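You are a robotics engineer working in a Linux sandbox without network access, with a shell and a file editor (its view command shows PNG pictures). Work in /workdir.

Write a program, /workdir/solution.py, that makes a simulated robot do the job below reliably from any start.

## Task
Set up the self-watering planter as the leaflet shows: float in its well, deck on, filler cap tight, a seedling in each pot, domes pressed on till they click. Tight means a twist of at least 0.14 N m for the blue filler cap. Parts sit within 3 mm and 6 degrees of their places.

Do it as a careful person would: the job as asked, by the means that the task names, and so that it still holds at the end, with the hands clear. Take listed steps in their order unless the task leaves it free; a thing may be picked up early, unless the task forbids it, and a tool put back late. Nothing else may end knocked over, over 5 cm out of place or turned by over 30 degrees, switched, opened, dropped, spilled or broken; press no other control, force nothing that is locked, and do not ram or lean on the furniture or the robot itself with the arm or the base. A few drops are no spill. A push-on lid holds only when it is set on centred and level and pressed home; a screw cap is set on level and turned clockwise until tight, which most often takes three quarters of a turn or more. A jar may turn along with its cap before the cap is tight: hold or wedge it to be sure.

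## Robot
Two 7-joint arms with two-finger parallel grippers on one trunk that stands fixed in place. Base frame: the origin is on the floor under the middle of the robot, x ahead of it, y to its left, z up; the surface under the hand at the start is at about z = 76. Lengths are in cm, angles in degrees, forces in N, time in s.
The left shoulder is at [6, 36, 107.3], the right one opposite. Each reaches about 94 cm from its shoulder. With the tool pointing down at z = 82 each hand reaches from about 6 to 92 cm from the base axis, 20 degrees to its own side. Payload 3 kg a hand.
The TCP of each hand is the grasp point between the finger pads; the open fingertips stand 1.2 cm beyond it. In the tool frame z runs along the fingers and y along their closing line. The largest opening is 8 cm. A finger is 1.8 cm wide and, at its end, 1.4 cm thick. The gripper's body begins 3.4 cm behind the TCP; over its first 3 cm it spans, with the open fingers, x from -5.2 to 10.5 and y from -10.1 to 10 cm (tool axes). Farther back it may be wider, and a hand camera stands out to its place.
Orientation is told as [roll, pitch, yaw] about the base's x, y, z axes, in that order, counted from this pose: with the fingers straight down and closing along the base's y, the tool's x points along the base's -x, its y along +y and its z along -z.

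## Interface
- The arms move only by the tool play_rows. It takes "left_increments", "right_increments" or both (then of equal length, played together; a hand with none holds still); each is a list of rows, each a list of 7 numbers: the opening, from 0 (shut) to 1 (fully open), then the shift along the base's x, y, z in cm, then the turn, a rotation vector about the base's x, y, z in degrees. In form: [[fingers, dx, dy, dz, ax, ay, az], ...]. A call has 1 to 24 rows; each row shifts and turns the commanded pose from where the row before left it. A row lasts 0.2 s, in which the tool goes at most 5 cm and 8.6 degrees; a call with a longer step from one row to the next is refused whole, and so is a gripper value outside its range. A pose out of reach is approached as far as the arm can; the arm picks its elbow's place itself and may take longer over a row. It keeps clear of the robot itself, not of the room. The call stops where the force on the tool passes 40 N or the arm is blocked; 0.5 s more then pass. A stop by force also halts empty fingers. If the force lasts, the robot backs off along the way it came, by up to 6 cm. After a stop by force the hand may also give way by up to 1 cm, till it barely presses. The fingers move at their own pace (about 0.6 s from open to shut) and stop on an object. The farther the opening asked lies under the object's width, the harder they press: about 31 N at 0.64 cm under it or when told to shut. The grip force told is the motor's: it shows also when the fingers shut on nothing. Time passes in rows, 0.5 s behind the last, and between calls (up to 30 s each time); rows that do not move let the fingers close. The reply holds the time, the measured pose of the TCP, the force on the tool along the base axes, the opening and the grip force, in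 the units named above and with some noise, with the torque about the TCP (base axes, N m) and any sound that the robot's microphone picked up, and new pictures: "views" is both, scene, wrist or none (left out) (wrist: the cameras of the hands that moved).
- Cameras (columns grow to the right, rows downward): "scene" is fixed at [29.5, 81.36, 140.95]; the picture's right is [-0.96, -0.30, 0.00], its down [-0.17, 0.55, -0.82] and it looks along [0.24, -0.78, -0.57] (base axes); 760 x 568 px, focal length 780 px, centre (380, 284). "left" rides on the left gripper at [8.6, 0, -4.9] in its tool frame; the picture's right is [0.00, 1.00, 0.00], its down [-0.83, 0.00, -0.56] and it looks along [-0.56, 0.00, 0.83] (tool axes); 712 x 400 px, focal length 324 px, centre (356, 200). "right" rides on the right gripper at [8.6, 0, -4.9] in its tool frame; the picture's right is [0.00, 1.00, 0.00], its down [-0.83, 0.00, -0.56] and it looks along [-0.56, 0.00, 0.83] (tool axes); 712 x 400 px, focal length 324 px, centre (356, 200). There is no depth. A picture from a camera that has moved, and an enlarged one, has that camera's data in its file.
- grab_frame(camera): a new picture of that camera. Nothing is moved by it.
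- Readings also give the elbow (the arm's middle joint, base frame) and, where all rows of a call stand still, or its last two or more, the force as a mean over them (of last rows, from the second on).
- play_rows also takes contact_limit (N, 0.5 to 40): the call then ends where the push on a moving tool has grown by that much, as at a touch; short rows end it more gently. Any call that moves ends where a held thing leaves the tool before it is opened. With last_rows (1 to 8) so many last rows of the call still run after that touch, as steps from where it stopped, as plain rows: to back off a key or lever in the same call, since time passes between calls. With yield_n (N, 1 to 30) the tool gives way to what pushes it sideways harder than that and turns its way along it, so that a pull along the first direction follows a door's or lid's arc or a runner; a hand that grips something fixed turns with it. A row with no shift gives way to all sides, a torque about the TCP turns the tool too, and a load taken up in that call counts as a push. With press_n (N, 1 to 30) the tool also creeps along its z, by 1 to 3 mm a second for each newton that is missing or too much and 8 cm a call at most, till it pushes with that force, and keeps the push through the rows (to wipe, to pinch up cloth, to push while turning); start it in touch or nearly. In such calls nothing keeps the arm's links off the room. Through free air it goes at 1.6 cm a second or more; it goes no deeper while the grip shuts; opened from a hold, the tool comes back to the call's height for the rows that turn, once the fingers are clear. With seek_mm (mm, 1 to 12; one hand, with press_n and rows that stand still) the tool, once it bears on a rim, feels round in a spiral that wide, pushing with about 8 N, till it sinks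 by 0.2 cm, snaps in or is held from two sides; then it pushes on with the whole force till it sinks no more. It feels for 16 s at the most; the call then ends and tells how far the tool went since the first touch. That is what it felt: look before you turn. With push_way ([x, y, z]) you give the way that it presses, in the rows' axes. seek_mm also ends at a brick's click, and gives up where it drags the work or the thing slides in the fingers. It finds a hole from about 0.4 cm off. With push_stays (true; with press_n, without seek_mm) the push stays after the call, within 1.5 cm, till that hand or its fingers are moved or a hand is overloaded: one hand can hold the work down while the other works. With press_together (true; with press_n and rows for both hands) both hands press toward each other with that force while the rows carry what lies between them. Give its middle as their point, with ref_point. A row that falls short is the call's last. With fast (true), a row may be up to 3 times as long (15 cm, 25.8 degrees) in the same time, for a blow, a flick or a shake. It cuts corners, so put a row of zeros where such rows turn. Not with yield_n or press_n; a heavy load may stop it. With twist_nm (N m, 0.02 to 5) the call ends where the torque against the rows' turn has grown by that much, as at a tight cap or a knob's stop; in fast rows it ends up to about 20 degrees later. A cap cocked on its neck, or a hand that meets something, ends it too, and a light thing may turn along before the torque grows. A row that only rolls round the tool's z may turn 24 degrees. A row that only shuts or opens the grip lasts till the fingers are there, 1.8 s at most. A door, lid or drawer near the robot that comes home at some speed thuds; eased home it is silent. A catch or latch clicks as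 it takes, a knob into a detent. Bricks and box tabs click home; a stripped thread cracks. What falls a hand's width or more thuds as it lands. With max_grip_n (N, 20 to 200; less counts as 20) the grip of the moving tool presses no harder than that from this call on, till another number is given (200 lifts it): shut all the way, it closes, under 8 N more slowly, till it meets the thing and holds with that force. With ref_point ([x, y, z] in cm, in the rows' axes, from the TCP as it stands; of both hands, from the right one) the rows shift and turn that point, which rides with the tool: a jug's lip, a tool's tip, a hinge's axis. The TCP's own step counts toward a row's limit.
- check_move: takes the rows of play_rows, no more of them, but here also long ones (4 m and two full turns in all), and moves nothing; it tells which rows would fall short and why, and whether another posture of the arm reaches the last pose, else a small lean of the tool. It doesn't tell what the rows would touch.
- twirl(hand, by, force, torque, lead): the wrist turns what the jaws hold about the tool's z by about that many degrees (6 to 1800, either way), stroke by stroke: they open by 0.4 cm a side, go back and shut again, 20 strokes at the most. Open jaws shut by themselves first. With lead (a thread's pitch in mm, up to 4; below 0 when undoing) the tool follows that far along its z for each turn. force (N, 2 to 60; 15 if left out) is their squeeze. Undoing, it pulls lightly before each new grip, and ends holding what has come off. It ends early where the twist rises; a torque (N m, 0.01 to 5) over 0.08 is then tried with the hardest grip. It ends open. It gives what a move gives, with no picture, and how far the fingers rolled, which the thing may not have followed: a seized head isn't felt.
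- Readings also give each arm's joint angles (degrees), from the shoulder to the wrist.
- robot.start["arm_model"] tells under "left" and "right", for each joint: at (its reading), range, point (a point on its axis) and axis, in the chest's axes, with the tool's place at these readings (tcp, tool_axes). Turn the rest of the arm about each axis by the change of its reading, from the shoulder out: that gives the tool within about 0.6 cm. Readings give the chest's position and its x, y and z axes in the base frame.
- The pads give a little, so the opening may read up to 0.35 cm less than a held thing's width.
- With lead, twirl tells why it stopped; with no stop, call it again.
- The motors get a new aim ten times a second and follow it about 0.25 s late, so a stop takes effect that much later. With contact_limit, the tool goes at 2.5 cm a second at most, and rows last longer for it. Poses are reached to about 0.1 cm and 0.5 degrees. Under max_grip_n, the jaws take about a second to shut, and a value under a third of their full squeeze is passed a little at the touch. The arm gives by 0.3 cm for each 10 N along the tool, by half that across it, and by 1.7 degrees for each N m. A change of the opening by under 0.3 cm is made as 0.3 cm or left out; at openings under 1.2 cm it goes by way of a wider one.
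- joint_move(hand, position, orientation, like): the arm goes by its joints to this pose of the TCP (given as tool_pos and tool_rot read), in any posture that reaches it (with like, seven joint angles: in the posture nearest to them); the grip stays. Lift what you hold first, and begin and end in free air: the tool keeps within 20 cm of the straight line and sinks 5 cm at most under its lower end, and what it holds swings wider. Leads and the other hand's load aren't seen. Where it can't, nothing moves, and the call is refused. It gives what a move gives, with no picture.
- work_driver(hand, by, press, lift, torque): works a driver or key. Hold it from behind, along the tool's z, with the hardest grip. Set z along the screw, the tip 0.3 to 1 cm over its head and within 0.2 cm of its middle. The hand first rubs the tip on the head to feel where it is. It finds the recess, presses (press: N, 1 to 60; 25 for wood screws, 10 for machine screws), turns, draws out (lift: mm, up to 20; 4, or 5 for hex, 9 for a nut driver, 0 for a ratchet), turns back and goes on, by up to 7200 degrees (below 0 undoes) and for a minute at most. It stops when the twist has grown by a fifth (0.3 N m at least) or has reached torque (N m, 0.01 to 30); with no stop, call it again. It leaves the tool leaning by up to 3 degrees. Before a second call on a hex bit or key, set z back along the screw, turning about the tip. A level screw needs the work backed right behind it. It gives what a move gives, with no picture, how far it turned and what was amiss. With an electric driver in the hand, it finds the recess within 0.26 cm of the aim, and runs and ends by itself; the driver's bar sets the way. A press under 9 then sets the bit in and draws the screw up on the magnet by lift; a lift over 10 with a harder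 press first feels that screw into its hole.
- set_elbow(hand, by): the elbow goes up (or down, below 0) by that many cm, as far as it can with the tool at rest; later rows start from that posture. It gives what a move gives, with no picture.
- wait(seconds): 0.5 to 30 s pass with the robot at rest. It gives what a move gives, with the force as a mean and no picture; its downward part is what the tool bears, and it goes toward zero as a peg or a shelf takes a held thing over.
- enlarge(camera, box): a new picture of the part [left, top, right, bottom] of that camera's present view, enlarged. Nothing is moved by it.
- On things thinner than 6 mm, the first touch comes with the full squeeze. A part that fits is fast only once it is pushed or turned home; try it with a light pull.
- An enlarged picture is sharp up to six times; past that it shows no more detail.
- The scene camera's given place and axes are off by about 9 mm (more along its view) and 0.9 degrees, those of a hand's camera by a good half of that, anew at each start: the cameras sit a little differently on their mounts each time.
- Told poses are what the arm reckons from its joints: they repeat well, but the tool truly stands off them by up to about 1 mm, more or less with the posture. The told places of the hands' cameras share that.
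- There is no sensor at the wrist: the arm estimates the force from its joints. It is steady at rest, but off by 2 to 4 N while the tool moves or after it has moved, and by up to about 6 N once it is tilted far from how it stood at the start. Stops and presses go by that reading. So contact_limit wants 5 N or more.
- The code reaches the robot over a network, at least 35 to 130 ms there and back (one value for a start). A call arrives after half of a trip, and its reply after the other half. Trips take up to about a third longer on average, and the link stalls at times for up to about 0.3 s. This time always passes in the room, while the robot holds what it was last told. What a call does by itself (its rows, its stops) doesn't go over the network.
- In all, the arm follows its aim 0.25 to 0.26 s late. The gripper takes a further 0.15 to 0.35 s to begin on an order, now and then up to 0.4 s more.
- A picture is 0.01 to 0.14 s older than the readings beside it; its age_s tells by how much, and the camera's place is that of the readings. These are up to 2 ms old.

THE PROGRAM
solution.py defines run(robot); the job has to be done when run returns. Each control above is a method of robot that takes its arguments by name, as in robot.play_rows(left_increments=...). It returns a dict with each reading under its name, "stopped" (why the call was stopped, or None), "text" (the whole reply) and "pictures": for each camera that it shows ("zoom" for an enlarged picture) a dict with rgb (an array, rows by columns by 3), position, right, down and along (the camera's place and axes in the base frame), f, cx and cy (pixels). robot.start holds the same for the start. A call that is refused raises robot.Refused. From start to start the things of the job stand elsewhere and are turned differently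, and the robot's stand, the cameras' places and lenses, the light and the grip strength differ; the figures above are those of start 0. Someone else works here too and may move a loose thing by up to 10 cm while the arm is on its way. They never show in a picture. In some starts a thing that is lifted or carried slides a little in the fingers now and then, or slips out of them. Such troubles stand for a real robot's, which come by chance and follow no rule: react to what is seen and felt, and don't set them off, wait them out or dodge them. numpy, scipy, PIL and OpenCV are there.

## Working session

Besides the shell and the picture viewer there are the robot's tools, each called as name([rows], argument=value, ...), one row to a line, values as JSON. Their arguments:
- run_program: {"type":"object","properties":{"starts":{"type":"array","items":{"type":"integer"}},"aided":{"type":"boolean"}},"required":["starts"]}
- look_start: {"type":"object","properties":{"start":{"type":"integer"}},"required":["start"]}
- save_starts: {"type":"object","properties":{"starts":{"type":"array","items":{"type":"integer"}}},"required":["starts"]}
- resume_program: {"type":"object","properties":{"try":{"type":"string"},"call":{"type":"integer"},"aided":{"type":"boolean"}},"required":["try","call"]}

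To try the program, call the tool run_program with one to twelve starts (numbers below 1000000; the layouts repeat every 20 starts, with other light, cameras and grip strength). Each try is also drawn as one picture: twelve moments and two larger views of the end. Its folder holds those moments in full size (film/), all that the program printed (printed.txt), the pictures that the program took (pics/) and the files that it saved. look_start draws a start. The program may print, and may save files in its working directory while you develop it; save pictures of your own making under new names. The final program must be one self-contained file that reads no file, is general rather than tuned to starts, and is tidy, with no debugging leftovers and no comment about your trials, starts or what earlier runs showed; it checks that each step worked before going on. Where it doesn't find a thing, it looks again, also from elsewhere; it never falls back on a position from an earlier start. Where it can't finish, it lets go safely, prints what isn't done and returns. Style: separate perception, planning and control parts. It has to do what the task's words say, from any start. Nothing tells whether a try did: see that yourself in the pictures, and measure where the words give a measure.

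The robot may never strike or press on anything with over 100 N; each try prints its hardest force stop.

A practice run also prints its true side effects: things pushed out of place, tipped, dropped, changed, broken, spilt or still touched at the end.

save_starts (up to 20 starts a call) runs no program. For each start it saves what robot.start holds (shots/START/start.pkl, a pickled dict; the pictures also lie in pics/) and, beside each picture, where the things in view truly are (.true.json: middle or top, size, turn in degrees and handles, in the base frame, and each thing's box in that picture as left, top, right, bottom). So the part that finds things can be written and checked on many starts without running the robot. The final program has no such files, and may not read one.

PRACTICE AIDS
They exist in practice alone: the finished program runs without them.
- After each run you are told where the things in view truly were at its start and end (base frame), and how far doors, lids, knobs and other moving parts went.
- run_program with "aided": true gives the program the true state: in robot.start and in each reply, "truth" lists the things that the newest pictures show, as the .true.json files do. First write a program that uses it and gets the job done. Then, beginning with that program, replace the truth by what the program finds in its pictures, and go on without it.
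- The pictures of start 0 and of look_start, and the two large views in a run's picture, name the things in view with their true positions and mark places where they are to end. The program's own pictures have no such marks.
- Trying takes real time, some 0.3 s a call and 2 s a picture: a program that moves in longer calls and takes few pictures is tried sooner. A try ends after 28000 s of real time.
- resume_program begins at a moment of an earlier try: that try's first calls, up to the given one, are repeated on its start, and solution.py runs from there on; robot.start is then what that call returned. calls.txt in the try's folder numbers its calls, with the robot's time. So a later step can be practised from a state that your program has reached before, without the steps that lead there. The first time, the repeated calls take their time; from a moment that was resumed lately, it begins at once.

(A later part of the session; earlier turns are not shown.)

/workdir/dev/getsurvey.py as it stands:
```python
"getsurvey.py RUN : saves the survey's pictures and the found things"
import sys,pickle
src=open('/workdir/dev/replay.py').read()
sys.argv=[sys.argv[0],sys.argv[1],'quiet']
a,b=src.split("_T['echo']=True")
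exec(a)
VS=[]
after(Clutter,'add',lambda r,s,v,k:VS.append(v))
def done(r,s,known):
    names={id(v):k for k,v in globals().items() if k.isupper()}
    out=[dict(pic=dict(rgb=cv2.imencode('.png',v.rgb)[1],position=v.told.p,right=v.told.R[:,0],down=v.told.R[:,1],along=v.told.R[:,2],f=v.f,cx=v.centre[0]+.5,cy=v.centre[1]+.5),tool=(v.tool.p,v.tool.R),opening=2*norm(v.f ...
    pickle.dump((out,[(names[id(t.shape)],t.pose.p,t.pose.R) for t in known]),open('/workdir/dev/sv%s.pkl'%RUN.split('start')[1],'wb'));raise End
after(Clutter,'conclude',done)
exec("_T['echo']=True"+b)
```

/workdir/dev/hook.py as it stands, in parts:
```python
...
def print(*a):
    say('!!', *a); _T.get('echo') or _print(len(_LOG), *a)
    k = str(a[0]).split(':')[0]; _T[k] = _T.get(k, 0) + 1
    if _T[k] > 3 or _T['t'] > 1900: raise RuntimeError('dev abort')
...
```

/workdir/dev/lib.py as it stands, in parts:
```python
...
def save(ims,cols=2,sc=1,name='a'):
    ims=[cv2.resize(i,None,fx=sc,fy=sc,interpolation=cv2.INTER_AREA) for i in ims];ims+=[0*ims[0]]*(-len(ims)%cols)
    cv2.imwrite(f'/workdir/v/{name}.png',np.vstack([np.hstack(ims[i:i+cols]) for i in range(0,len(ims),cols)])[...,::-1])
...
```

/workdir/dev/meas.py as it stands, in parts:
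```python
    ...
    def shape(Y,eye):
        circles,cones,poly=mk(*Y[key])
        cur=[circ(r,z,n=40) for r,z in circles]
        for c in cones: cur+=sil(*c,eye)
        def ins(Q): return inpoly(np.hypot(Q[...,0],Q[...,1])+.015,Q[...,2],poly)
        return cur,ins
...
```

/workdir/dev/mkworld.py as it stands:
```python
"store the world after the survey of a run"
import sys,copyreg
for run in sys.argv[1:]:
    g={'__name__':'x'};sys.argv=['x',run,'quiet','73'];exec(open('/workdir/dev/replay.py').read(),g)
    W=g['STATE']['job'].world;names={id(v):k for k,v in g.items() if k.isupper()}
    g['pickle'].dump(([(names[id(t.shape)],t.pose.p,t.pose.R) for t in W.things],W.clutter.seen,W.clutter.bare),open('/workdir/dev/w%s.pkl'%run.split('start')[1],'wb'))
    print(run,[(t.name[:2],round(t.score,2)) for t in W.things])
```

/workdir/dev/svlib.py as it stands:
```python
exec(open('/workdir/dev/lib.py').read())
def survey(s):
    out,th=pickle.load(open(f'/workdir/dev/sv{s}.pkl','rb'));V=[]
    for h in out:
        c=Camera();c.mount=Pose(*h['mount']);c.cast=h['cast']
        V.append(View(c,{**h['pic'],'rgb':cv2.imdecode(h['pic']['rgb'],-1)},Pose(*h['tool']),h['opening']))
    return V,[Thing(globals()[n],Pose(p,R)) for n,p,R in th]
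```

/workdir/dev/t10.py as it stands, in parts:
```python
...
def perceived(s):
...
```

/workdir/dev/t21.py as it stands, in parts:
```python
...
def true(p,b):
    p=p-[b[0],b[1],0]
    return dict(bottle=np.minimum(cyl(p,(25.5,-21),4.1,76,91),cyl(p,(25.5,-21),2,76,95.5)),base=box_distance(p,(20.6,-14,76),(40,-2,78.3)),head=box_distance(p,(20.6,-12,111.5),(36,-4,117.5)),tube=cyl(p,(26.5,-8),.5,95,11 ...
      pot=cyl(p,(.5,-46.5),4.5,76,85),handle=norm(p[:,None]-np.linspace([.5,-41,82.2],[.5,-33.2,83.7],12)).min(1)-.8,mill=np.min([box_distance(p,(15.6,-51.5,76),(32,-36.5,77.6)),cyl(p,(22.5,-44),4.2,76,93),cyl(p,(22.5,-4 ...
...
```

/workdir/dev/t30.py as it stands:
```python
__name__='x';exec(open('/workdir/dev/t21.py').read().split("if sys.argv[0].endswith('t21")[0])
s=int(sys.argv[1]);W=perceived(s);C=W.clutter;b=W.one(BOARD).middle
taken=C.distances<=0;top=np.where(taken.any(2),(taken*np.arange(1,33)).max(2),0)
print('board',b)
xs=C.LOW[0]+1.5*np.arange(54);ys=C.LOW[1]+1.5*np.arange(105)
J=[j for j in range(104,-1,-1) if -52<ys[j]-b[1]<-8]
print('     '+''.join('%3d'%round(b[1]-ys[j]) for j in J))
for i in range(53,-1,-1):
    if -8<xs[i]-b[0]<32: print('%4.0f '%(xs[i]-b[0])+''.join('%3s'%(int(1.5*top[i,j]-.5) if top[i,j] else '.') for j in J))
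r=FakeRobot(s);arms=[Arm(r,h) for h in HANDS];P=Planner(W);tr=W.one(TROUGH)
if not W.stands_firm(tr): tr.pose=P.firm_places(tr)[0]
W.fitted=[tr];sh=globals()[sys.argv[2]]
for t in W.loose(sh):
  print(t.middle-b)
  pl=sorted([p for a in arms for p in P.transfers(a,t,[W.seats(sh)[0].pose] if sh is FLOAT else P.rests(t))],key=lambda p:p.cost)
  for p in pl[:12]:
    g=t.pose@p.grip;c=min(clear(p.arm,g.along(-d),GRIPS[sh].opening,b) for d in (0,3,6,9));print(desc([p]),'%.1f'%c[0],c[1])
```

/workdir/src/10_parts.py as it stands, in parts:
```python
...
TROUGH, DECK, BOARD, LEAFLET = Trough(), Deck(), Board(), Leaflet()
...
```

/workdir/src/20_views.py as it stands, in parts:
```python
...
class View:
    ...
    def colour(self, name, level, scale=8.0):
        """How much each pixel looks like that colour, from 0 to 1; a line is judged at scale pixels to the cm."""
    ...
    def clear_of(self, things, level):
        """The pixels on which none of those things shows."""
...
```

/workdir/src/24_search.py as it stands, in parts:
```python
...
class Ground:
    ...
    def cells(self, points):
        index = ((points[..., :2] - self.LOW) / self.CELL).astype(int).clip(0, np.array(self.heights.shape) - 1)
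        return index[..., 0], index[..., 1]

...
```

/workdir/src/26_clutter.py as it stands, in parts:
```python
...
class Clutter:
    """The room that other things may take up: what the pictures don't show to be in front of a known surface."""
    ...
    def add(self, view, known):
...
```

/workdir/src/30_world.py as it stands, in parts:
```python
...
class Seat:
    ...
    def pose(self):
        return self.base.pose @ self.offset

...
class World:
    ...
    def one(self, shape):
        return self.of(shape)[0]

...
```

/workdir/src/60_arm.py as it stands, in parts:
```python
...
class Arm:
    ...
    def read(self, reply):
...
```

run_program(starts=[2,4,11,12,16,17,10], aided=true)

```text
start 2: the program ran to its end; ended at 112 s after 102 calls; force stops 0; side effects: none; picture: runs/021_start2/film.png
truly, at the start (base frame, cm): white planter trough middle [66.3, 0.0, 80.0], turned -90.0 degrees; cork float middle [72.1, -26.2, 79.9], turned 17.0 degrees; green planter deck middle [77.3, 0.0, 79.3], turned -90.0 degrees; small clay pot middle [58.3, 29.3, 78.0], turned -90.0 degrees; basil seedling plug middle [63.3, 21.3, 80.4], turned -100.0 degrees; small clay pot middle [69.0, 32.7, 78.0], turned -34.0 degrees; basil seedling plug middle [71.8, 17.7, 80.4], turned 101.0 degrees; small clay pot middle [78.7, 26.2, 79.1], turned -90.0 degrees; basil seedling plug middle [78.7, 19.0, 80.4], turned -90.0 degrees; clear dome middle [61.9, -24.2, 79.4], turned 2.0 degrees; clear dome middle [84.2, -19.2, 78.3], turned -140.0 degrees; clear dome middle [87.2, -7.7, 78.3], turned 97.0 degrees; blue filler cap middle [69.1, -17.0, 77.8], turned 162.0 degrees; coffee pot middle [72.0, -41.3, 80.5], turned 90.0 degrees; planter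 leaflet middle [91.4, 20.6, 89.3], turned -90.0 degrees; potting work board middle [71.5, 0.0, 77.1], turned -90.0 degrees
truly, at the end (base frame, cm): white planter trough middle [66.3, 0.0, 80.0], turned -90.0 degrees; cork float middle [72.1, -26.2, 79.9], turned 17.0 degrees; green planter deck middle [77.3, 0.0, 79.3], turned -90.0 degrees; small clay pot middle [58.3, 29.3, 78.0], turned -90.0 degrees; basil seedling plug middle [63.3, 21.3, 80.4], turned -100.0 degrees; small clay pot middle [69.0, 32.7, 78.0], turned -34.0 degrees; basil seedling plug middle [71.8, 17.7, 80.4], turned 101.0 degrees; small clay pot middle [78.7, 26.2, 79.1], turned -90.0 degrees; basil seedling plug middle [78.7, 19.0, 80.4], turned -90.0 degrees; clear dome middle [61.9, -24.2, 79.4], turned 2.0 degrees; clear dome middle [84.2, -19.2, 78.3], turned -140.0 degrees; clear dome middle [87.2, -7.7, 78.3], turned 97.0 degrees; blue filler cap middle [69.1, -17.0, 77.8], turned 162.0 degrees; lighter trigger middle [66.5, 65.6, 78.8], slid to -0.0 (shut 0.0, open 0.3); coffee pot middle [72.0, -41.3, 80.5], turned 90.0 degrees
truly, parts that move: lighter trigger slides from 0 (shut) to 3 (open) mm: -0 at the start, -0 to -0 on the way, -0 at the end; soda siphon stand gas button slides from 0 (shut) to 6 (open) mm: -0 at the start, -0 to -0 on the way, -0 at the end; soda stand head slides from 0 (shut) to 150 (open) mm: 0 at the start, 0 to 0 on the way, 0 at the end; coffee mill crank turns from 0 (shut) to 360 (open) degrees: 0 at the start, 0 to 0 on the way, 0 at the end
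102 The planter is set up.
calls 102 pictures 36 sim 112 real 187 cpu 22

start 4: the program ran to its end; ended at 118 s after 102 calls; force stops 0; side effects: none; picture: runs/021_start4/film.png
truly, at the start (base frame, cm): white planter trough middle [52.4, 0.7, 80.0], turned 90.0 degrees; cork float middle [62.6, -29.9, 79.9], turned -48.0 degrees; green planter deck middle [67.3, 0.0, 79.3], turned -90.0 degrees; small clay pot middle [51.7, 33.7, 78.0], turned -156.0 degrees; basil seedling plug middle [45.7, 23.5, 77.6], turned 68.0 degrees; small clay pot middle [58.7, 34.3, 78.0], turned -4.0 degrees; basil seedling plug middle [63.3, 16.6, 80.4], turned 178.0 degrees; small clay pot middle [68.7, 26.2, 79.1], turned -90.0 degrees; basil seedling plug middle [61.5, 24.9, 80.4], turned -11.0 degrees; clear dome middle [49.6, -27.3, 79.0], turned 34.0 degrees; clear dome middle [76.0, -30.5, 78.3], turned -135.0 degrees; clear dome middle [75.8, -12.6, 78.3], turned 56.0 degrees; blue filler cap middle [72.1, -20.1, 77.6], turned 126.0 degrees; soda stand head middle [88.0, -8.0, 114.5], slid to 0.0 (shut 0.0, open 15.0); soda siphon stand gas button middle [88.0, -8.0, 117.0], slid to -0.0 (shut 0.0, open 0.6); planter leaflet middle [81.4, 20.6, 89.3], turned -90.0 degrees
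truly, at the end (base frame, cm): white planter trough middle [52.4, 0.7, 80.0], turned 90.0 degrees; cork float middle [62.6, -29.9, 79.9], turned -48.0 degrees; green planter deck middle [67.3, 0.0, 79.3], turned -90.0 degrees; small clay pot middle [51.7, 33.7, 78.0], turned -156.0 degrees; small clay pot middle [58.7, 34.3, 78.0], turned -4.0 degrees; basil seedling plug middle [63.3, 16.6, 80.4], turned 178.0 degrees; small clay pot middle [68.7, 26.2, 79.1], turned -90.0 degrees; basil seedling plug middle [61.5, 24.9, 80.4], turned -11.0 degrees; clear dome middle [49.6, -27.3, 79.0], turned 34.0 degrees; clear dome middle [76.0, -30.5, 78.3], turned -135.0 degrees; clear dome middle [75.8, -12.6, 78.3], turned 56.0 degrees; blue filler cap middle [72.1, -20.1, 77.6], turned 126.0 degrees; coffee pot middle [62.0, -41.3, 80.5], turned 90.0 degrees; candle snuffer middle [62.7, 61.3, 78.2], turned -92.0 degrees
truly, parts that move: soda stand head slides from 0 (shut) to 150 (open) mm: 0 at the start, 0 to 0 on the way, 0 at the end; soda siphon stand gas button slides from 0 (shut) to 6 (open) mm: -0 at the start, -0 to -0 on the way, -0 at the end; lighter trigger slides from 0 (shut) to 3 (open) mm: -0 at the start, -0 to -0 on the way, -0 at the end; coffee mill crank turns from 0 (shut) to 360 (open) degrees: 0 at the start, 0 to 0 on the way, 0 at the end
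102 The planter is set up.
calls 102 pictures 36 sim 118 real 216 cpu 31

start 11: the program ran to its end; ended at 116 s after 102 calls; force stops 0; side effects: none; picture: runs/021_start11/film.png
truly, at the start (base frame, cm): white planter trough middle [61.3, -5.0, 80.0], turned -90.0 degrees; cork float middle [75.0, -24.3, 79.9], turned -109.0 degrees; green planter deck middle [72.3, -5.0, 79.3], turned -90.0 degrees; small clay pot middle [58.0, 23.2, 79.1], turned 127.0 degrees; basil seedling plug middle [51.3, 13.7, 77.6], turned -110.0 degrees; small clay pot middle [66.8, 23.8, 79.1], turned 65.0 degrees; basil seedling plug middle [63.2, 12.8, 80.4], turned 64.0 degrees; small clay pot middle [73.7, 21.2, 79.1], turned -90.0 degrees; basil seedling plug middle [73.7, 14.0, 80.4], turned -90.0 degrees; clear dome middle [57.7, -35.7, 79.0], turned -93.0 degrees; clear dome middle [64.9, -25.2, 79.4], turned 88.0 degrees; clear dome middle [80.9, -28.6, 78.3], turned -67.0 degrees; blue filler cap middle [82.0, -22.2, 76.7], turned -84.0 degrees; potting work board middle [66.5, -5.0, 77.1], turned -90.0 degrees; coffee pot middle [67.0, -46.3, 80.5], turned 90.0 degrees; planter leaflet middle [86.4, 15.6, 89.3], turned -90.0 degrees
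truly, at the end (base frame, cm): white planter trough middle [61.3, -5.0, 80.0], turned -90.0 degrees; cork float middle [75.0, -24.3, 79.9], turned -109.0 degrees; green planter deck middle [72.3, -5.0, 79.3], turned -90.0 degrees; small clay pot middle [58.0, 23.2, 79.1], turned 127.0 degrees; basil seedling plug middle [51.3, 13.7, 77.6], turned -110.0 degrees; small clay pot middle [66.8, 23.8, 79.1], turned 65.0 degrees; basil seedling plug middle [63.2, 12.8, 80.4], turned 64.0 degrees; small clay pot middle [73.7, 21.2, 79.1], turned -90.0 degrees; basil seedling plug middle [73.7, 14.0, 80.4], turned -90.0 degrees; clear dome middle [57.7, -35.7, 79.0], turned -93.0 degrees; clear dome middle [64.9, -25.2, 79.4], turned 88.0 degrees; clear dome middle [80.9, -28.6, 78.3], turned -67.0 degrees; blue filler cap middle [82.0, -22.2, 76.7], turned -84.0 degrees; lighter trigger middle [61.5, 60.6, 78.8], slid to -0.0 (shut 0.0, open 0.3); coffee pot middle [67.0, -46.3, 80.5], turned 90.0 degrees; candle lighter middle [61.3, 59.1, 77.2], turned -100.0 degrees
truly, parts that move: lighter trigger slides from 0 (shut) to 3 (open) mm: -0 at the start, -0 to -0 on the way, -0 at the end; soda siphon stand gas button slides from 0 (shut) to 6 (open) mm: -0 at the start, -0 to -0 on the way, -0 at the end; soda stand head slides from 0 (shut) to 150 (open) mm: 0 at the start, 0 to 0 on the way, 0 at the end; coffee mill crank turns from 0 (shut) to 360 (open) degrees: 0 at the start, 0 to 0 on the way, 0 at the end
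102 The planter is set up.
calls 102 pictures 36 sim 116 real 190 cpu 26

start 12: the program ran to its end; ended at 112 s after 102 calls; force stops 0; side effects: none; picture: runs/021_start12/film.png
truly, at the start (base frame, cm): white planter trough middle [63.1, 4.9, 80.0], turned -107.0 degrees; cork float middle [79.9, -27.0, 78.8], turned 103.0 degrees; green planter deck middle [77.3, 5.0, 79.3], turned -90.0 degrees; small clay pot middle [62.5, 32.5, 79.1], turned -124.0 degrees; basil seedling plug middle [64.3, 24.0, 80.4], turned -90.0 degrees; small clay pot middle [74.1, 38.9, 78.0], turned -18.0 degrees; basil seedling plug middle [71.5, 24.0, 80.4], turned -90.0 degrees; small clay pot middle [78.7, 31.2, 79.1], turned -90.0 degrees; basil seedling plug middle [76.9, 21.8, 80.4], turned -3.0 degrees; clear dome middle [61.8, -16.9, 79.4], turned -47.0 degrees; clear dome middle [87.7, -24.0, 78.3], turned 133.0 degrees; clear dome middle [84.9, -14.5, 78.3], turned -29.0 degrees; blue filler cap middle [70.6, -13.5, 77.8], turned 55.0 degrees; coffee pot middle [72.0, -36.3, 80.5], turned 90.0 degrees; soda stand head middle [98.0, -3.0, 114.5], slid to 0.0 (shut 0.0, open 15.0); soda siphon stand gas button middle [98.0, -3.0, 117.0], slid to -0.0 (shut 0.0, open 0.6)
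truly, at the end (base frame, cm): white planter trough middle [63.1, 4.9, 80.0], turned -107.0 degrees; cork float middle [79.9, -27.0, 78.8], turned 103.0 degrees; green planter deck middle [77.3, 5.0, 79.3], turned -90.0 degrees; small clay pot middle [62.5, 32.5, 79.1], turned -124.0 degrees; basil seedling plug middle [64.3, 24.0, 80.4], turned -90.0 degrees; small clay pot middle [74.1, 38.9, 78.0], turned -18.0 degrees; basil seedling plug middle [71.5, 24.0, 80.4], turned -90.0 degrees; small clay pot middle [78.7, 31.2, 79.1], turned -90.0 degrees; basil seedling plug middle [76.9, 21.8, 80.4], turned -3.0 degrees; clear dome middle [61.8, -16.9, 79.4], turned -47.0 degrees; clear dome middle [87.7, -24.0, 78.3], turned 133.0 degrees; clear dome middle [84.9, -14.5, 78.3], turned -29.0 degrees; blue filler cap middle [70.6, -13.5, 77.8], turned 55.0 degrees
truly, parts that move: soda stand head slides from 0 (shut) to 150 (open) mm: 0 at the start, 0 to 0 on the way, 0 at the end; soda siphon stand gas button slides from 0 (shut) to 6 (open) mm: -0 at the start, -0 to -0 on the way, -0 at the end; coffee mill crank turns from 0 (shut) to 360 (open) degrees: 0 at the start, 0 to 0 on the way, 0 at the end
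102 The planter is set up.
calls 102 pictures 36 sim 112 real 189 cpu 22

start 16: the program ran to its end; ended at 113 s after 102 calls; force stops 0; side effects: none; picture: runs/021_start16/film.png
truly, at the start (base frame, cm): white planter trough middle [60.8, 2.8, 79.9], turned -127.0 degrees; cork float middle [83.6, -27.0, 78.8], turned -9.0 degrees; green planter deck middle [77.3, 5.0, 79.3], turned -90.0 degrees; small clay pot middle [65.9, 38.0, 78.0], turned 4.0 degrees; basil seedling plug middle [56.4, 24.0, 77.6], turned -112.0 degrees; small clay pot middle [72.7, 27.8, 79.1], turned -86.0 degrees; basil seedling plug middle [69.6, 21.2, 80.4], turned 0.0 degrees; small clay pot middle [77.1, 38.7, 78.0], turned 1.0 degrees; basil seedling plug middle [78.7, 24.0, 80.4], turned -90.0 degrees; clear dome middle [54.7, -21.5, 78.3], turned 165.0 degrees; clear dome middle [78.1, -17.6, 79.4], turned -115.0 degrees; clear dome middle [86.5, -16.4, 78.3], turned 99.0 degrees; blue filler cap middle [67.0, -13.8, 77.8], turned -90.0 degrees; coffee pot middle [72.0, -36.3, 80.5], turned 90.0 degrees; planter leaflet middle [91.4, 25.6, 89.3], turned -90.0 degrees; potting work board middle [71.5, 5.0, 77.1], turned -90.0 degrees
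truly, at the end (base frame, cm): white planter trough middle [60.8, 2.8, 79.9], turned -127.0 degrees; cork float middle [83.6, -27.0, 78.8], turned -9.0 degrees; green planter deck middle [77.3, 5.0, 79.3], turned -90.0 degrees; small clay pot middle [65.9, 38.0, 78.0], turned 4.0 degrees; basil seedling plug middle [56.4, 24.0, 77.6], turned -112.0 degrees; small clay pot middle [72.7, 27.8, 79.1], turned -86.0 degrees; basil seedling plug middle [69.6, 21.2, 80.4], turned 0.0 degrees; small clay pot middle [77.1, 38.7, 78.0], turned 1.0 degrees; basil seedling plug middle [78.7, 24.0, 80.4], turned -90.0 degrees; clear dome middle [54.7, -21.5, 78.3], turned 165.0 degrees; clear dome middle [78.1, -17.6, 79.4], turned -115.0 degrees; clear dome middle [86.5, -16.4, 78.3], turned 99.0 degrees; blue filler cap middle [67.0, -13.8, 77.8], turned -90.0 degrees
truly, parts that move: soda stand head slides from 0 (shut) to 150 (open) mm: 0 at the start, 0 to 0 on the way, 0 at the end; coffee mill crank turns from 0 (shut) to 360 (open) degrees: 0 at the start, 0 to 0 on the way, 0 at the end
102 The planter is set up.
calls 102 pictures 36 sim 113 real 211 cpu 31

start 17: the program ran to its end; ended at 113 s after 102 calls; force stops 0; side effects: none; picture: runs/021_start17/film.png
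truly, at the start (base frame, cm): white planter trough middle [51.3, 0.0, 80.0], turned -90.0 degrees; cork float middle [73.6, -2.7, 78.8], turned 111.0 degrees; green planter deck middle [62.3, 0.0, 79.3], turned -90.0 degrees; small clay pot middle [43.2, 30.7, 78.0], turned 70.0 degrees; basil seedling plug middle [50.5, 19.9, 80.4], turned -96.0 degrees; small clay pot middle [56.8, 28.4, 79.1], turned 33.0 degrees; basil seedling plug middle [56.5, 19.0, 80.4], turned -90.0 degrees; small clay pot middle [63.7, 26.2, 79.1], turned -90.0 degrees; basil seedling plug middle [63.7, 19.0, 80.4], turned -90.0 degrees; clear dome middle [49.3, -26.2, 79.4], turned -90.0 degrees; clear dome middle [66.4, -32.5, 78.3], turned -177.0 degrees; clear dome middle [68.5, -21.2, 78.9], turned -132.0 degrees; blue filler cap middle [59.3, -26.5, 77.8], turned 101.0 degrees; soda stand head middle [83.0, -8.0, 114.5], slid to 0.0 (shut 0.0, open 15.0); soda bottle middle [82.0, -21.0, 85.7], turned 90.0 degrees; soda siphon stand middle [86.3, -8.0, 98.0], turned -90.0 degrees
truly, at the end (base frame, cm): white planter trough middle [51.3, 0.0, 80.0], turned -90.0 degrees; cork float middle [73.6, -2.7, 78.8], turned 111.0 degrees; green planter deck middle [62.3, 0.0, 79.3], turned -90.0 degrees; small clay pot middle [43.2, 30.7, 78.0], turned 70.0 degrees; basil seedling plug middle [50.5, 19.9, 80.4], turned -96.0 degrees; small clay pot middle [56.8, 28.4, 79.1], turned 33.0 degrees; basil seedling plug middle [56.5, 19.0, 80.4], turned -90.0 degrees; small clay pot middle [63.7, 26.2, 79.1], turned -90.0 degrees; basil seedling plug middle [63.7, 19.0, 80.4], turned -90.0 degrees; clear dome middle [49.3, -26.2, 79.4], turned -90.0 degrees; clear dome middle [66.4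, -32.5, 78.3], turned -177.0 degrees; clear dome middle [68.5, -21.2, 78.9], turned -132.0 degrees; blue filler cap middle [59.3, -26.5, 77.8], turned 101.0 degrees; coffee pot middle [57.0, -41.3, 80.5], turned 90.0 degrees; candle snuffer middle [57.7, 61.3, 78.2], turned -92.0 degrees; candle lighter middle [51.3, 64.1, 77.2], turned -100.0 degrees
truly, parts that move: soda stand head slides from 0 (shut) to 150 (open) mm: 0 at the start, 0 to 0 on the way, 0 at the end; coffee mill crank turns from 0 (shut) to 360 (open) degrees: 0 at the start, 0 to 0 on the way, 0 at the end; soda siphon stand gas button slides from 0 (shut) to 6 (open) mm: -0 at the start, -0 to -0 on the way, -0 at the end
102 The planter is set up.
calls 102 pictures 36 sim 112 real 189 cpu 23

start 10: the program ran to its end; ended at 110 s after 102 calls; force stops 0; side effects: none; picture: runs/021_start10/film.png
truly, at the start (base frame, cm): white planter trough middle [66.3, -10.0, 80.0], turned -90.0 degrees; cork float middle [74.1, -39.5, 79.9], turned 2.0 degrees; green planter deck middle [77.3, -10.0, 79.3], turned -90.0 degrees; small clay pot middle [62.7, 18.4, 79.1], turned -127.0 degrees; basil seedling plug middle [62.8, 11.8, 80.4], turned -93.0 degrees; small clay pot middle [71.5, 16.2, 79.1], turned -90.0 degrees; basil seedling plug middle [73.4, 8.5, 80.4], turned -50.0 degrees; small clay pot middle [77.7, 19.1, 79.1], turned 12.0 degrees; basil seedling plug middle [78.7, 9.0, 80.4], turned -90.0 degrees; clear dome middle [65.3, -34.7, 79.4], turned 92.0 degrees; clear dome middle [86.9, -25.2, 78.3], turned -81.0 degrees; clear dome middle [74.2, -32.9, 79.4], turned 159.0 degrees; blue filler cap middle [67.0, -28.8, 77.8], turned -90.0 degrees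; planter leaflet middle [91.4, 10.6, 89.3], turned -90.0 degrees; candle snuffer middle [72.7, 51.3, 78.2], turned -92.0 degrees; lighter trigger middle [66.6, 55.5, 78.8], slid to -0.0 (shut 0.0, open 0.3)
truly, at the end (base frame, cm): white planter trough middle [66.3, -10.0, 80.0], turned -90.0 degrees; cork float middle [74.1, -39.5, 79.9], turned 2.0 degrees; green planter deck middle [77.3, -10.0, 79.3], turned -90.0 degrees; small clay pot middle [62.7, 18.4, 79.1], turned -127.0 degrees; basil seedling plug middle [62.8, 11.8, 80.4], turned -93.0 degrees; small clay pot middle [71.5, 16.2, 79.1], turned -90.0 degrees; basil seedling plug middle [73.4, 8.5, 80.4], turned -50.0 degrees; small clay pot middle [77.7, 19.1, 79.1], turned 12.0 degrees; basil seedling plug middle [78.7, 9.0, 80.4], turned -90.0 degrees; clear dome middle [65.3, -34.7, 79.4], turned 92.0 degrees; clear dome middle [86.9, -25.2, 78.3], turned -81.0 degrees; clear dome middle [74.2, -32.9, 79.4], turned 159.0 degrees; blue filler cap middle [67.0, -28.8, 77.8], turned -90.0 degrees; candle lighter middle [66.3, 54.1, 77.2], turned -100.0 degrees; coffee pot middle [72.0, -51.3, 80.5], turned 90.0 degrees
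truly, parts that move: lighter trigger slides from 0 (shut) to 3 (open) mm: -0 at the start, -0 to -0 on the way, -0 at the end; soda stand head slides from 0 (shut) to 150 (open) mm: 0 at the start, 0 to 0 on the way, 0 at the end; soda siphon stand gas button slides from 0 (shut) to 6 (open) mm: -0 at the start, -0 to -0 on the way, -0 at the end; coffee mill crank turns from 0 (shut) to 360 (open) degrees: 0 at the start, 0 to 0 on the way, 0 at the end
102 The planter is set up.
calls 102 pictures 36 sim 110 real 183 cpu 21
```

```bash
cd /workdir; sed -i "s/'quiet','73'/'quiet','103'/" dev/mkworld.py; (for s in 2 4 11 12; do python dev/getsurvey.py 021_start$s; done) & (for s in 16 17 10; do python dev/getsurvey.py 021_start$s; done); wait; cat > dev/t32.py <<'EOF'
exec(open('/workdir/dev/svlib.py').read())
V,known=survey(sys.argv[1]);print(len(V))
ims=[]
for v in V[-5:]+V[-10:-9]:
    large = [thing for thing in known if not thing.shape.round]
    backdrop = np.maximum.reduce([v.colour(name, 1) for name in ("pale", "green")]) * ~v.clear_of(large, 1)
    bare = cv2.erode(np.uint8(backdrop + v.colour("wood", 1) > 0.4), np.ones((5, 5), np.uint8))
    im=v.rgb.copy();im[bare>0]=im[bare>0]*0.6+np.array([0,100,0]);ims.append(im)
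save(ims,2,1)
EOF
python dev/t32.py 12; grep -n "def save" -A8 dev/lib.py
```

```text
28
27:def save(ims,cols=2,sc=1,name='a'):
28-    ims=[cv2.resize(i,None,fx=sc,fy=sc,interpolation=cv2.INTER_AREA) for i in ims];ims+=[0*ims[0]]*(-len(ims)%cols)
29-    cv2.imwrite(f'/workdir/v/{name}.png',np.vstack([np.hstack(ims[i:i+cols]) for i in range(0,len(ims),cols)])[...,::-1])
30-def of(th,sh): return [t for t in th if t.shape is sh]Traceback (most recent call last):
  File "/workdir/dev/t32.py", line 8, in <module>
    im=v.rgb.copy();im[bare>0]=im[bare>0]*0.6+np.array([0,100,0]);ims.append(im)
                               ~~^^^^^^^^
IndexError: boolean index did not match indexed array along axis 0; size of axis is 400 but size of corresponding boolean axis is 200
```

View /workdir/v/a.png

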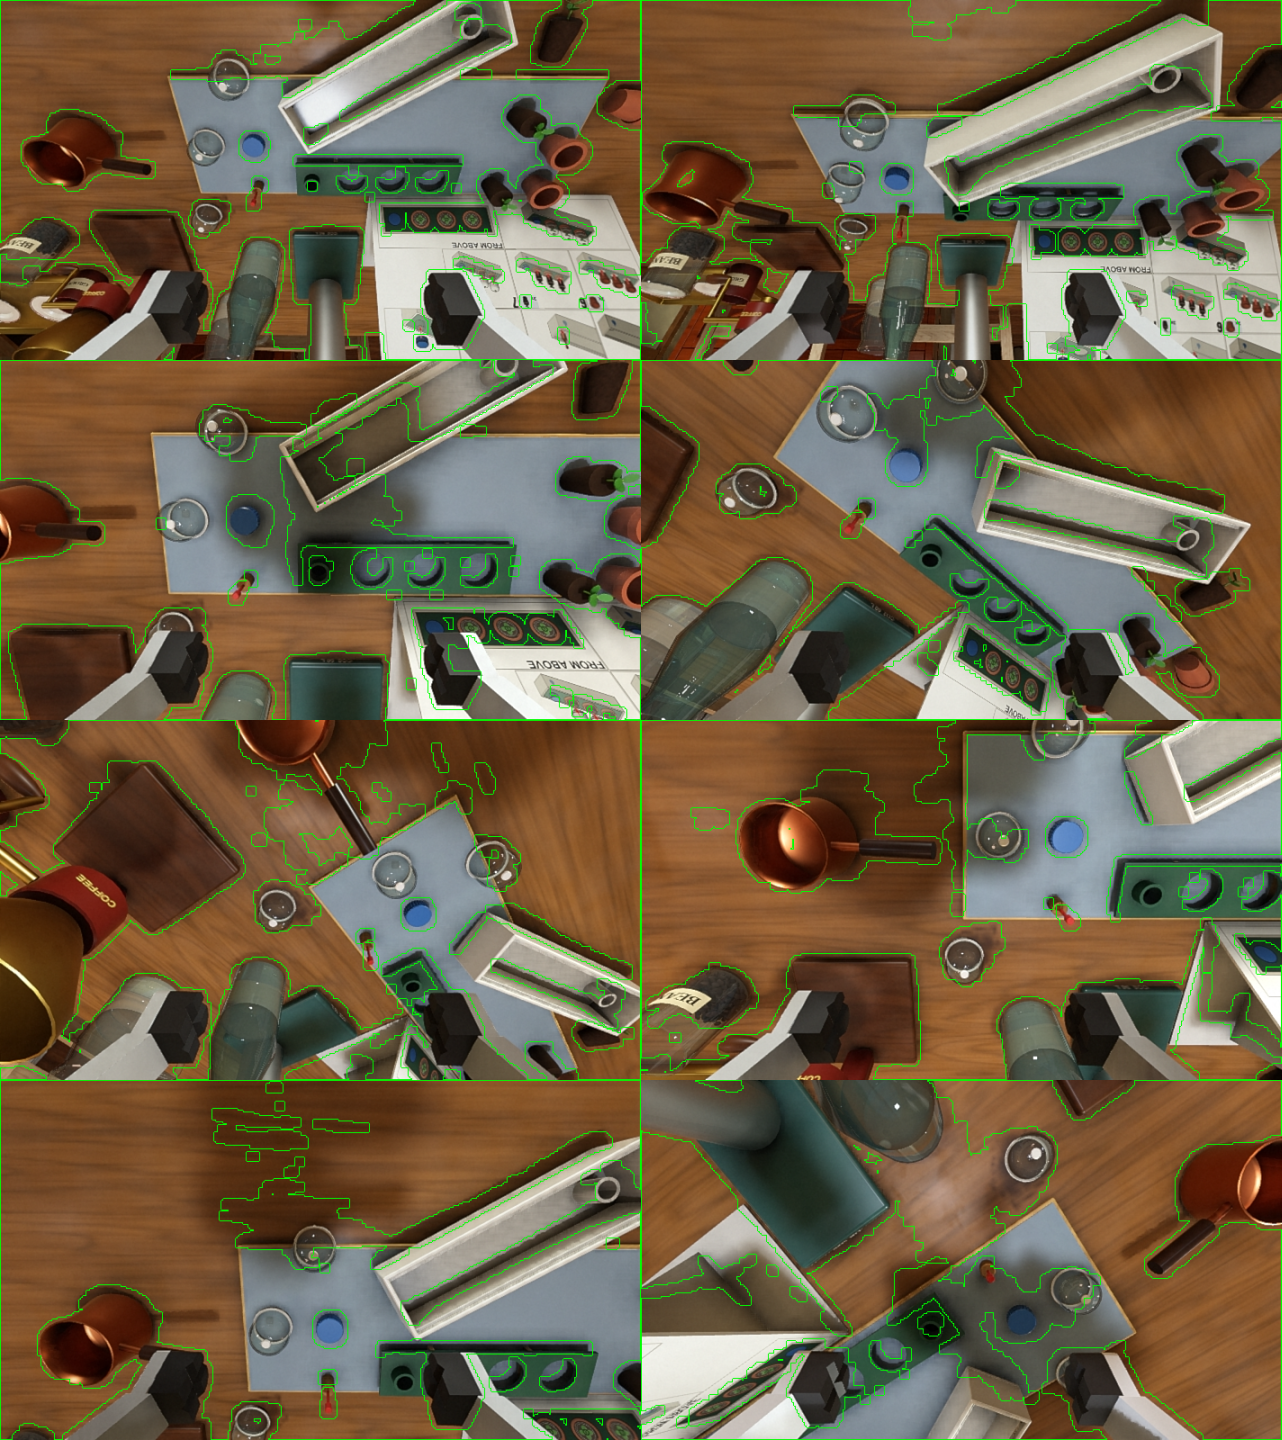

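```bash
cd /workdir && sed -i 's/    im=v.rgb.copy();/    bare=cv2.resize(bare,(712,400),interpolation=0);im=v.rgb.copy();/' dev/t32.py && sed -i 's/save(ims,2,1)/save(ims,2,.85)/' dev/t32.py && python dev/t32.py 12; cat > dev/t33.py <<'EOF'
exec(open('/workdir/dev/svlib.py').read())
names={id(v):k for k,v in globals().items() if k.isupper()}
for s in sys.argv[1:]:
    V,known=survey(s);C=Clutter()
    for v in V: C.add(v,known)
    pickle.dump(([(names[id(t.shape)],t.pose.p,t.pose.R) for t in known],C.seen,C.bare),open(f'/workdir/dev/w{s}.pkl','wb'))
EOF
python dev/t33.py 12 && python dev/t30.py 12 FLOAT
```

```text
28
board [71.67  4.87 76.49]
       9 11 12 14 15 17 18 20 21 23 24 26 27 29 30 32 33 35 36 38 39 41 42 44 45 47 48 50 51
  32  47 47 47 47 47  . 47 47 47 47 47 47 47 47 47 47 47 47 47 47 47 47 47 47 47 47 47 47 47
  30  47 47 47 47 47  . 47 47 47 47 47 47 47 47 47 28 47 47 47 47 47 47 47 47 47 47 47 47 47
  29  47 47 47 25 25  . 47 47 47 47 47 47 47 47 47 31 47 47 47 47 47 47 47 47 47 47 47 47 47
  27  47  .  .  .  . 47 47 47 47 47 47 47 47 47 47 47 47 47 47 47 47 47 47 47 47 47 47 47 47
  26  47  .  .  .  . 47 47 47 47 47 47 47 47  . 32 47 47 47 47 47 47 47 47 47 47 47 47 47 47
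  24  47  .  .  .  . 47 47 47 47 47 47 47 31 29 31 47 47  . 47 47 47 47 47 47 47 47 47 47 47
  23  22  .  .  1  . 47 47 47 47 47 47 47  . 32 34 31 47 47 47 47 47 47 47 47 47 47 47 47 47
  21   .  .  .  .  . 47 47 47 47 47 47 47 31 35  .  . 47 47 47 47 47 47 47 47 47 47 47 47 47
  20  47  1  .  .  . 47 47 47 47 47 47  .  .  .  . 34 47 47 47 47 47 47 47 47 47 47 47 47 47
  18  47  .  .  .  . 28 47 47 47 32 32  .  .  .  .  . 47 47 47 47 47 47 47 47 47 47 47 47 47
  17   .  .  .  .  .  .  .  .  .  . 34  .  .  .  .  .  . 47 47 47 47 47 47 47 47 47 47 47 47
  15   .  .  .  .  .  .  .  .  .  .  .  .  .  .  .  .  . 47 47 47 47 47 47 47 47 47 47 47 47
  14   .  .  .  .  .  .  .  .  .  .  .  .  .  .  .  . 47 47 47  . 47 47 47 47 47 47 47 47 47
  12   .  .  .  .  .  .  .  .  .  .  .  1  .  .  . 37 47 47 47 34 47 47 47 47 47 47 47 47 47
  11   .  .  .  .  .  .  .  .  .  .  .  .  .  .  .  .  . 47 47 35 47 47 47 47 47 47 47 47 47
   9   .  .  .  .  .  .  .  .  .  .  .  .  .  .  .  .  . 37 34  . 47 47 47 47 47 47 47 47 47
   8   .  .  .  .  .  .  .  .  .  .  .  .  .  .  .  .  .  .  .  . 47 47 47 47 47  . 47 47 47
   6   .  .  .  .  .  .  .  .  .  .  .  .  .  .  .  .  . 38 37  . 35 47 47 47 47  . 47 47 47
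   5   .  .  .  .  .  .  .  .  .  .  .  .  .  .  .  .  .  . 38 35 47 47 47 47 47 34 47 47  .
   3   .  .  .  .  .  .  .  .  .  .  .  .  .  .  .  .  .  . 37 47 47 47 47 47 47 47 47 46 29
   2   .  .  .  .  .  .  .  .  .  .  .  .  .  .  .  .  .  . 38 47 47 40 47 47 47 47 47 46 47
   0   .  .  .  .  .  .  .  .  .  .  .  .  .  .  .  .  8  8 43 43 43 47 47 47 47 46 47 46 47
  -1   .  .  .  .  .  .  .  .  .  .  .  .  .  .  .  .  1 44 41 41 14 47 47 47 47 47 47 47  1
  -3   .  .  .  .  .  .  .  .  .  .  .  .  .  .  .  .  . 43  .  .  .  . 47 46 46 47 47  1  .
  -4   .  .  .  .  .  .  .  .  .  .  .  .  .  .  .  .  . 43 40  .  .  .  .  . 47 47 47  .  .
  -6   .  .  .  .  .  .  .  .  .  .  .  .  .  .  .  .  . 41  .  .  .  .  .  .  .  .  .  .  .
  -7   .  .  .  .  .  .  .  .  .  .  .  .  .  .  .  .  .  .  .  .  .  .  .  .  .  .  .  .  .
[  8.24 -31.93   2.36]
r18[y75 l20>y135 l20] 2.3 handle
r20[y-90 l30>y240 l30] 1.8 handle
r20[y-90 l30>y-90 l30] 1.2 handle
r20[y75 l20>y165 l20] 2.8 handle
r21[y-90 l20>y210 l20] 1.1 handle
r22[y-90 l20>y225 l20] 1.3 handle
r22[y90 l30>y180 l30] 1.4 handle
r22[y-75 l30>y-105 l30] 0.7 handle
r24[y90 l40>y180 l40] 1.9 handle
r24[y105 l50>y195 l50] 0.8 handle
r24[y105 l40>y195 l40] 0.6 handle
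r25[y90 l30>y180 l30] 1.8 handle
```

View /workdir/v/a.png

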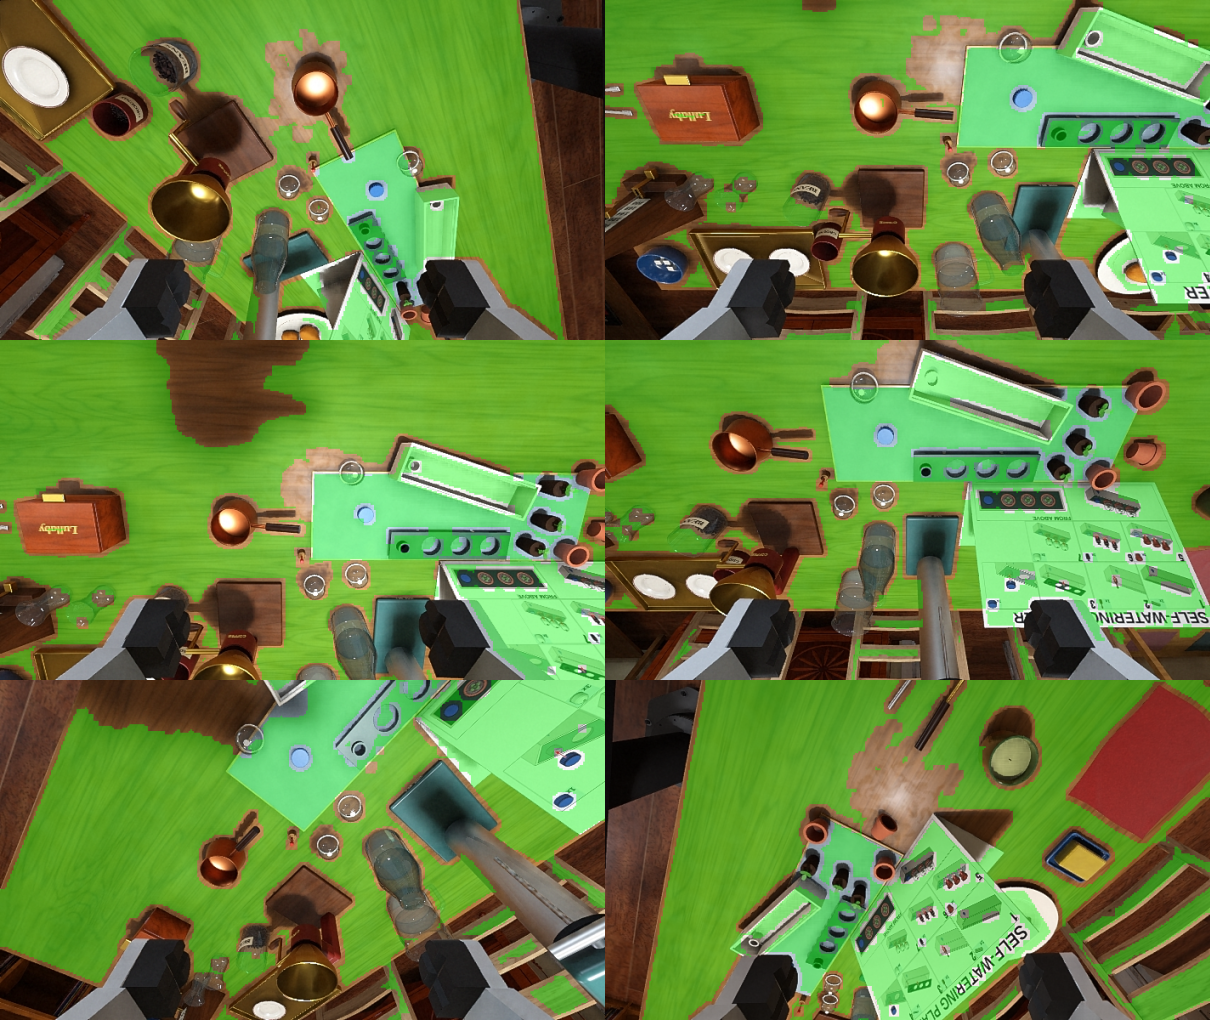

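```bash
cd /workdir && cat > dev/t34.py <<'EOF'
__name__='x';exec(open('/workdir/dev/t21.py').read().split("if sys.argv[0].endswith('t21")[0])
s=int(sys.argv[1]);W=perceived(s);C=W.clutter;b=W.one(BOARD).middle
seen,bare=C.seen.reshape(C.SIZE),C.bare.reshape(C.SIZE);un=bare<0.05*seen+.1
T=np.min(list(true(C.points,b).values()),0).reshape(C.SIZE)
xs=C.LOW[0]+1.5*np.arange(54)-b[0];I=[i for i in range(54) if -9<xs[i]<31]
ys=list(map(float,sys.argv[2:]))
print('    '+' | '.join(('y%d'%y).ljust(len(I)) for y in ys))
for k in range(31,-1,-1):
    print('%3d '%(77+1.5*k)+' | '.join(''.join(('X' if T[i,j,k]<0 else '.') if not un[i,j,k] else '0123456789abcdefghijklmnopqrstuvw'[int(seen[i,j,k])] if T[i,j,k]>0 else '#' for i in I) for y in ys for j in [C.cells(b+[0,y,0])[1]]))
EOF
python dev/t34.py 12 -45 -36 -29 -21 -8
```

```text
    y-45                        | y-36                        | y-29                        | y-21                        | y-8                        
123 3.00.1000000000000000000000 | 2.22.0000000000000000000000 | .22100000000000000000000000 | ..01.0000000000000000000000 | 001...110000000000000000000
122 ..0012.11100000000000000000 | 222..1000000000000000000000 | ....10000000000000000000000 | ..0..2110000000000000000000 | 001....11.00000000000000000
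120 ...1..22.111110000000000000 | .22..2110000000000000000000 | ...311000000000000000000000 | .10...222110000000000000000 | 1.........11000000000000000
119 ......22..1.111000000000000 | .22.2.411100000000000000000 | ...312210000000000000000000 | ....223222211.0000000000000 | ..2........1111000000000000
117 .......2222..1.000000000000 | ..2..34....1000000000000000 | ....122.1110000000000000000 | ........22.221.110000000000 | .....333...221111000#######
116 .....2...2.2..1000000000000 | ...3.34..2.22.0000000000000 | ..2..2...111110000000000000 | ..2....3.2..22.2.0000000000 | .......333.222221111#######
114 ..........3....100000000000 | .......5.5.2222.11000000000 | ..2.......1111.100000000000 | ..4.....34....23.1000000000 | ........3.3.22222211#######
113 ....1.....33....10000000000 | .......5554...22.1111100000 | .......3......22.1210000000 | .................1..0000000 | 2.........3222222222#######
111 .......2...3...221100000000 | ........5....333...11100000 | .......43..322.332.23.00000 | ........443......1..1100000 | .3.........222322222#######
110 ..........4...3321111000000 | ............3333...2.100000 | .......55..4...3.3...22.200 | .................2..1111100 | .2..........333222222222211
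108 .........3....4332111110000 | .............33.....33.0000 | ..................55.4..222 | ..................3...11111 | ................22222222222
107 .....3..334...4443211111100 | ..............33......22.10 | ........5................33 | ...3.............44321..111 | ...............3.2222222222
105 .........33....443333111111 | ...............33.......... | ..........5...........5.443 | .................44..321..1 | ................33222222222
104 ..........4....5433333.2111 | ................33.....33.. | ........................544 | ..................44.32223. | ................33322223332
102 ...............55333333.322 | .................3......... | ........................554 | ...................44.22233 | .................3322333332
101 ................54333333..3 | ........................... | .........................55 | .....................432... | ...................2..33332
 99 ................5########.. | ........................... | ........................... | ......................33... | .....................433332
 98 ...........6.....########4. | ..........................3 | ........................... | ......................33... | ........................443
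 96 ............66...########44 | ........................... | ........................... | ........................... | .........................54
 95 ...........766666########44 | ........................... | ........................... | .....................7##X.. | .........................76
 93 ............7.666########54 | ........................... | ........................... | .....................8###.. | ...........................
 92 .............6.667.#####554 | ........................... | ........................... | ...................cb9###.. | ........................887
 90 ..............77...#####655 | ........................... | ........................... | ...................cc#####. | ..........................7
 89 ...............8...#####775 | ........................... | ........................... | ....................c#####8 | ..........................8
 87 .......8.......9...#####877 | ........................... | ........................... | ....................e#####a | ..........................a
 86 ......88........9..X####887 | ........................... | ........................... | ....................e#####b | ..........................b
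 84 ....#####X.......98XXX##888 | ......d.................... | ........................... | ....................g##XX#b | ..........................c
 83 ...9#####X......9..###X#.88 | ......#.................... | ........................... | ....................g###X#b | .......................eeed
 81 ...a#XX##X....b99.9####X.98 | .......d................... | ................3.......... | 0...................g#####d | ........................fee
 80 ...b#####X.....baaa#####.aa | ........................... | ...............000......... | 0...................i#####e | .......................feee
 78 ...b#####X.....cbaa#####9aa | ................hhgfdbbbb.. | ..............a0000........ | 0.............00....k#####e | ........0000......k...gee.e
 77 ...c##X##X......d########## | .....e..........hhfggfebbbc | ..............i0000........ | 0.............00....l#####f | 0.......6000......kjXX##XXX
```

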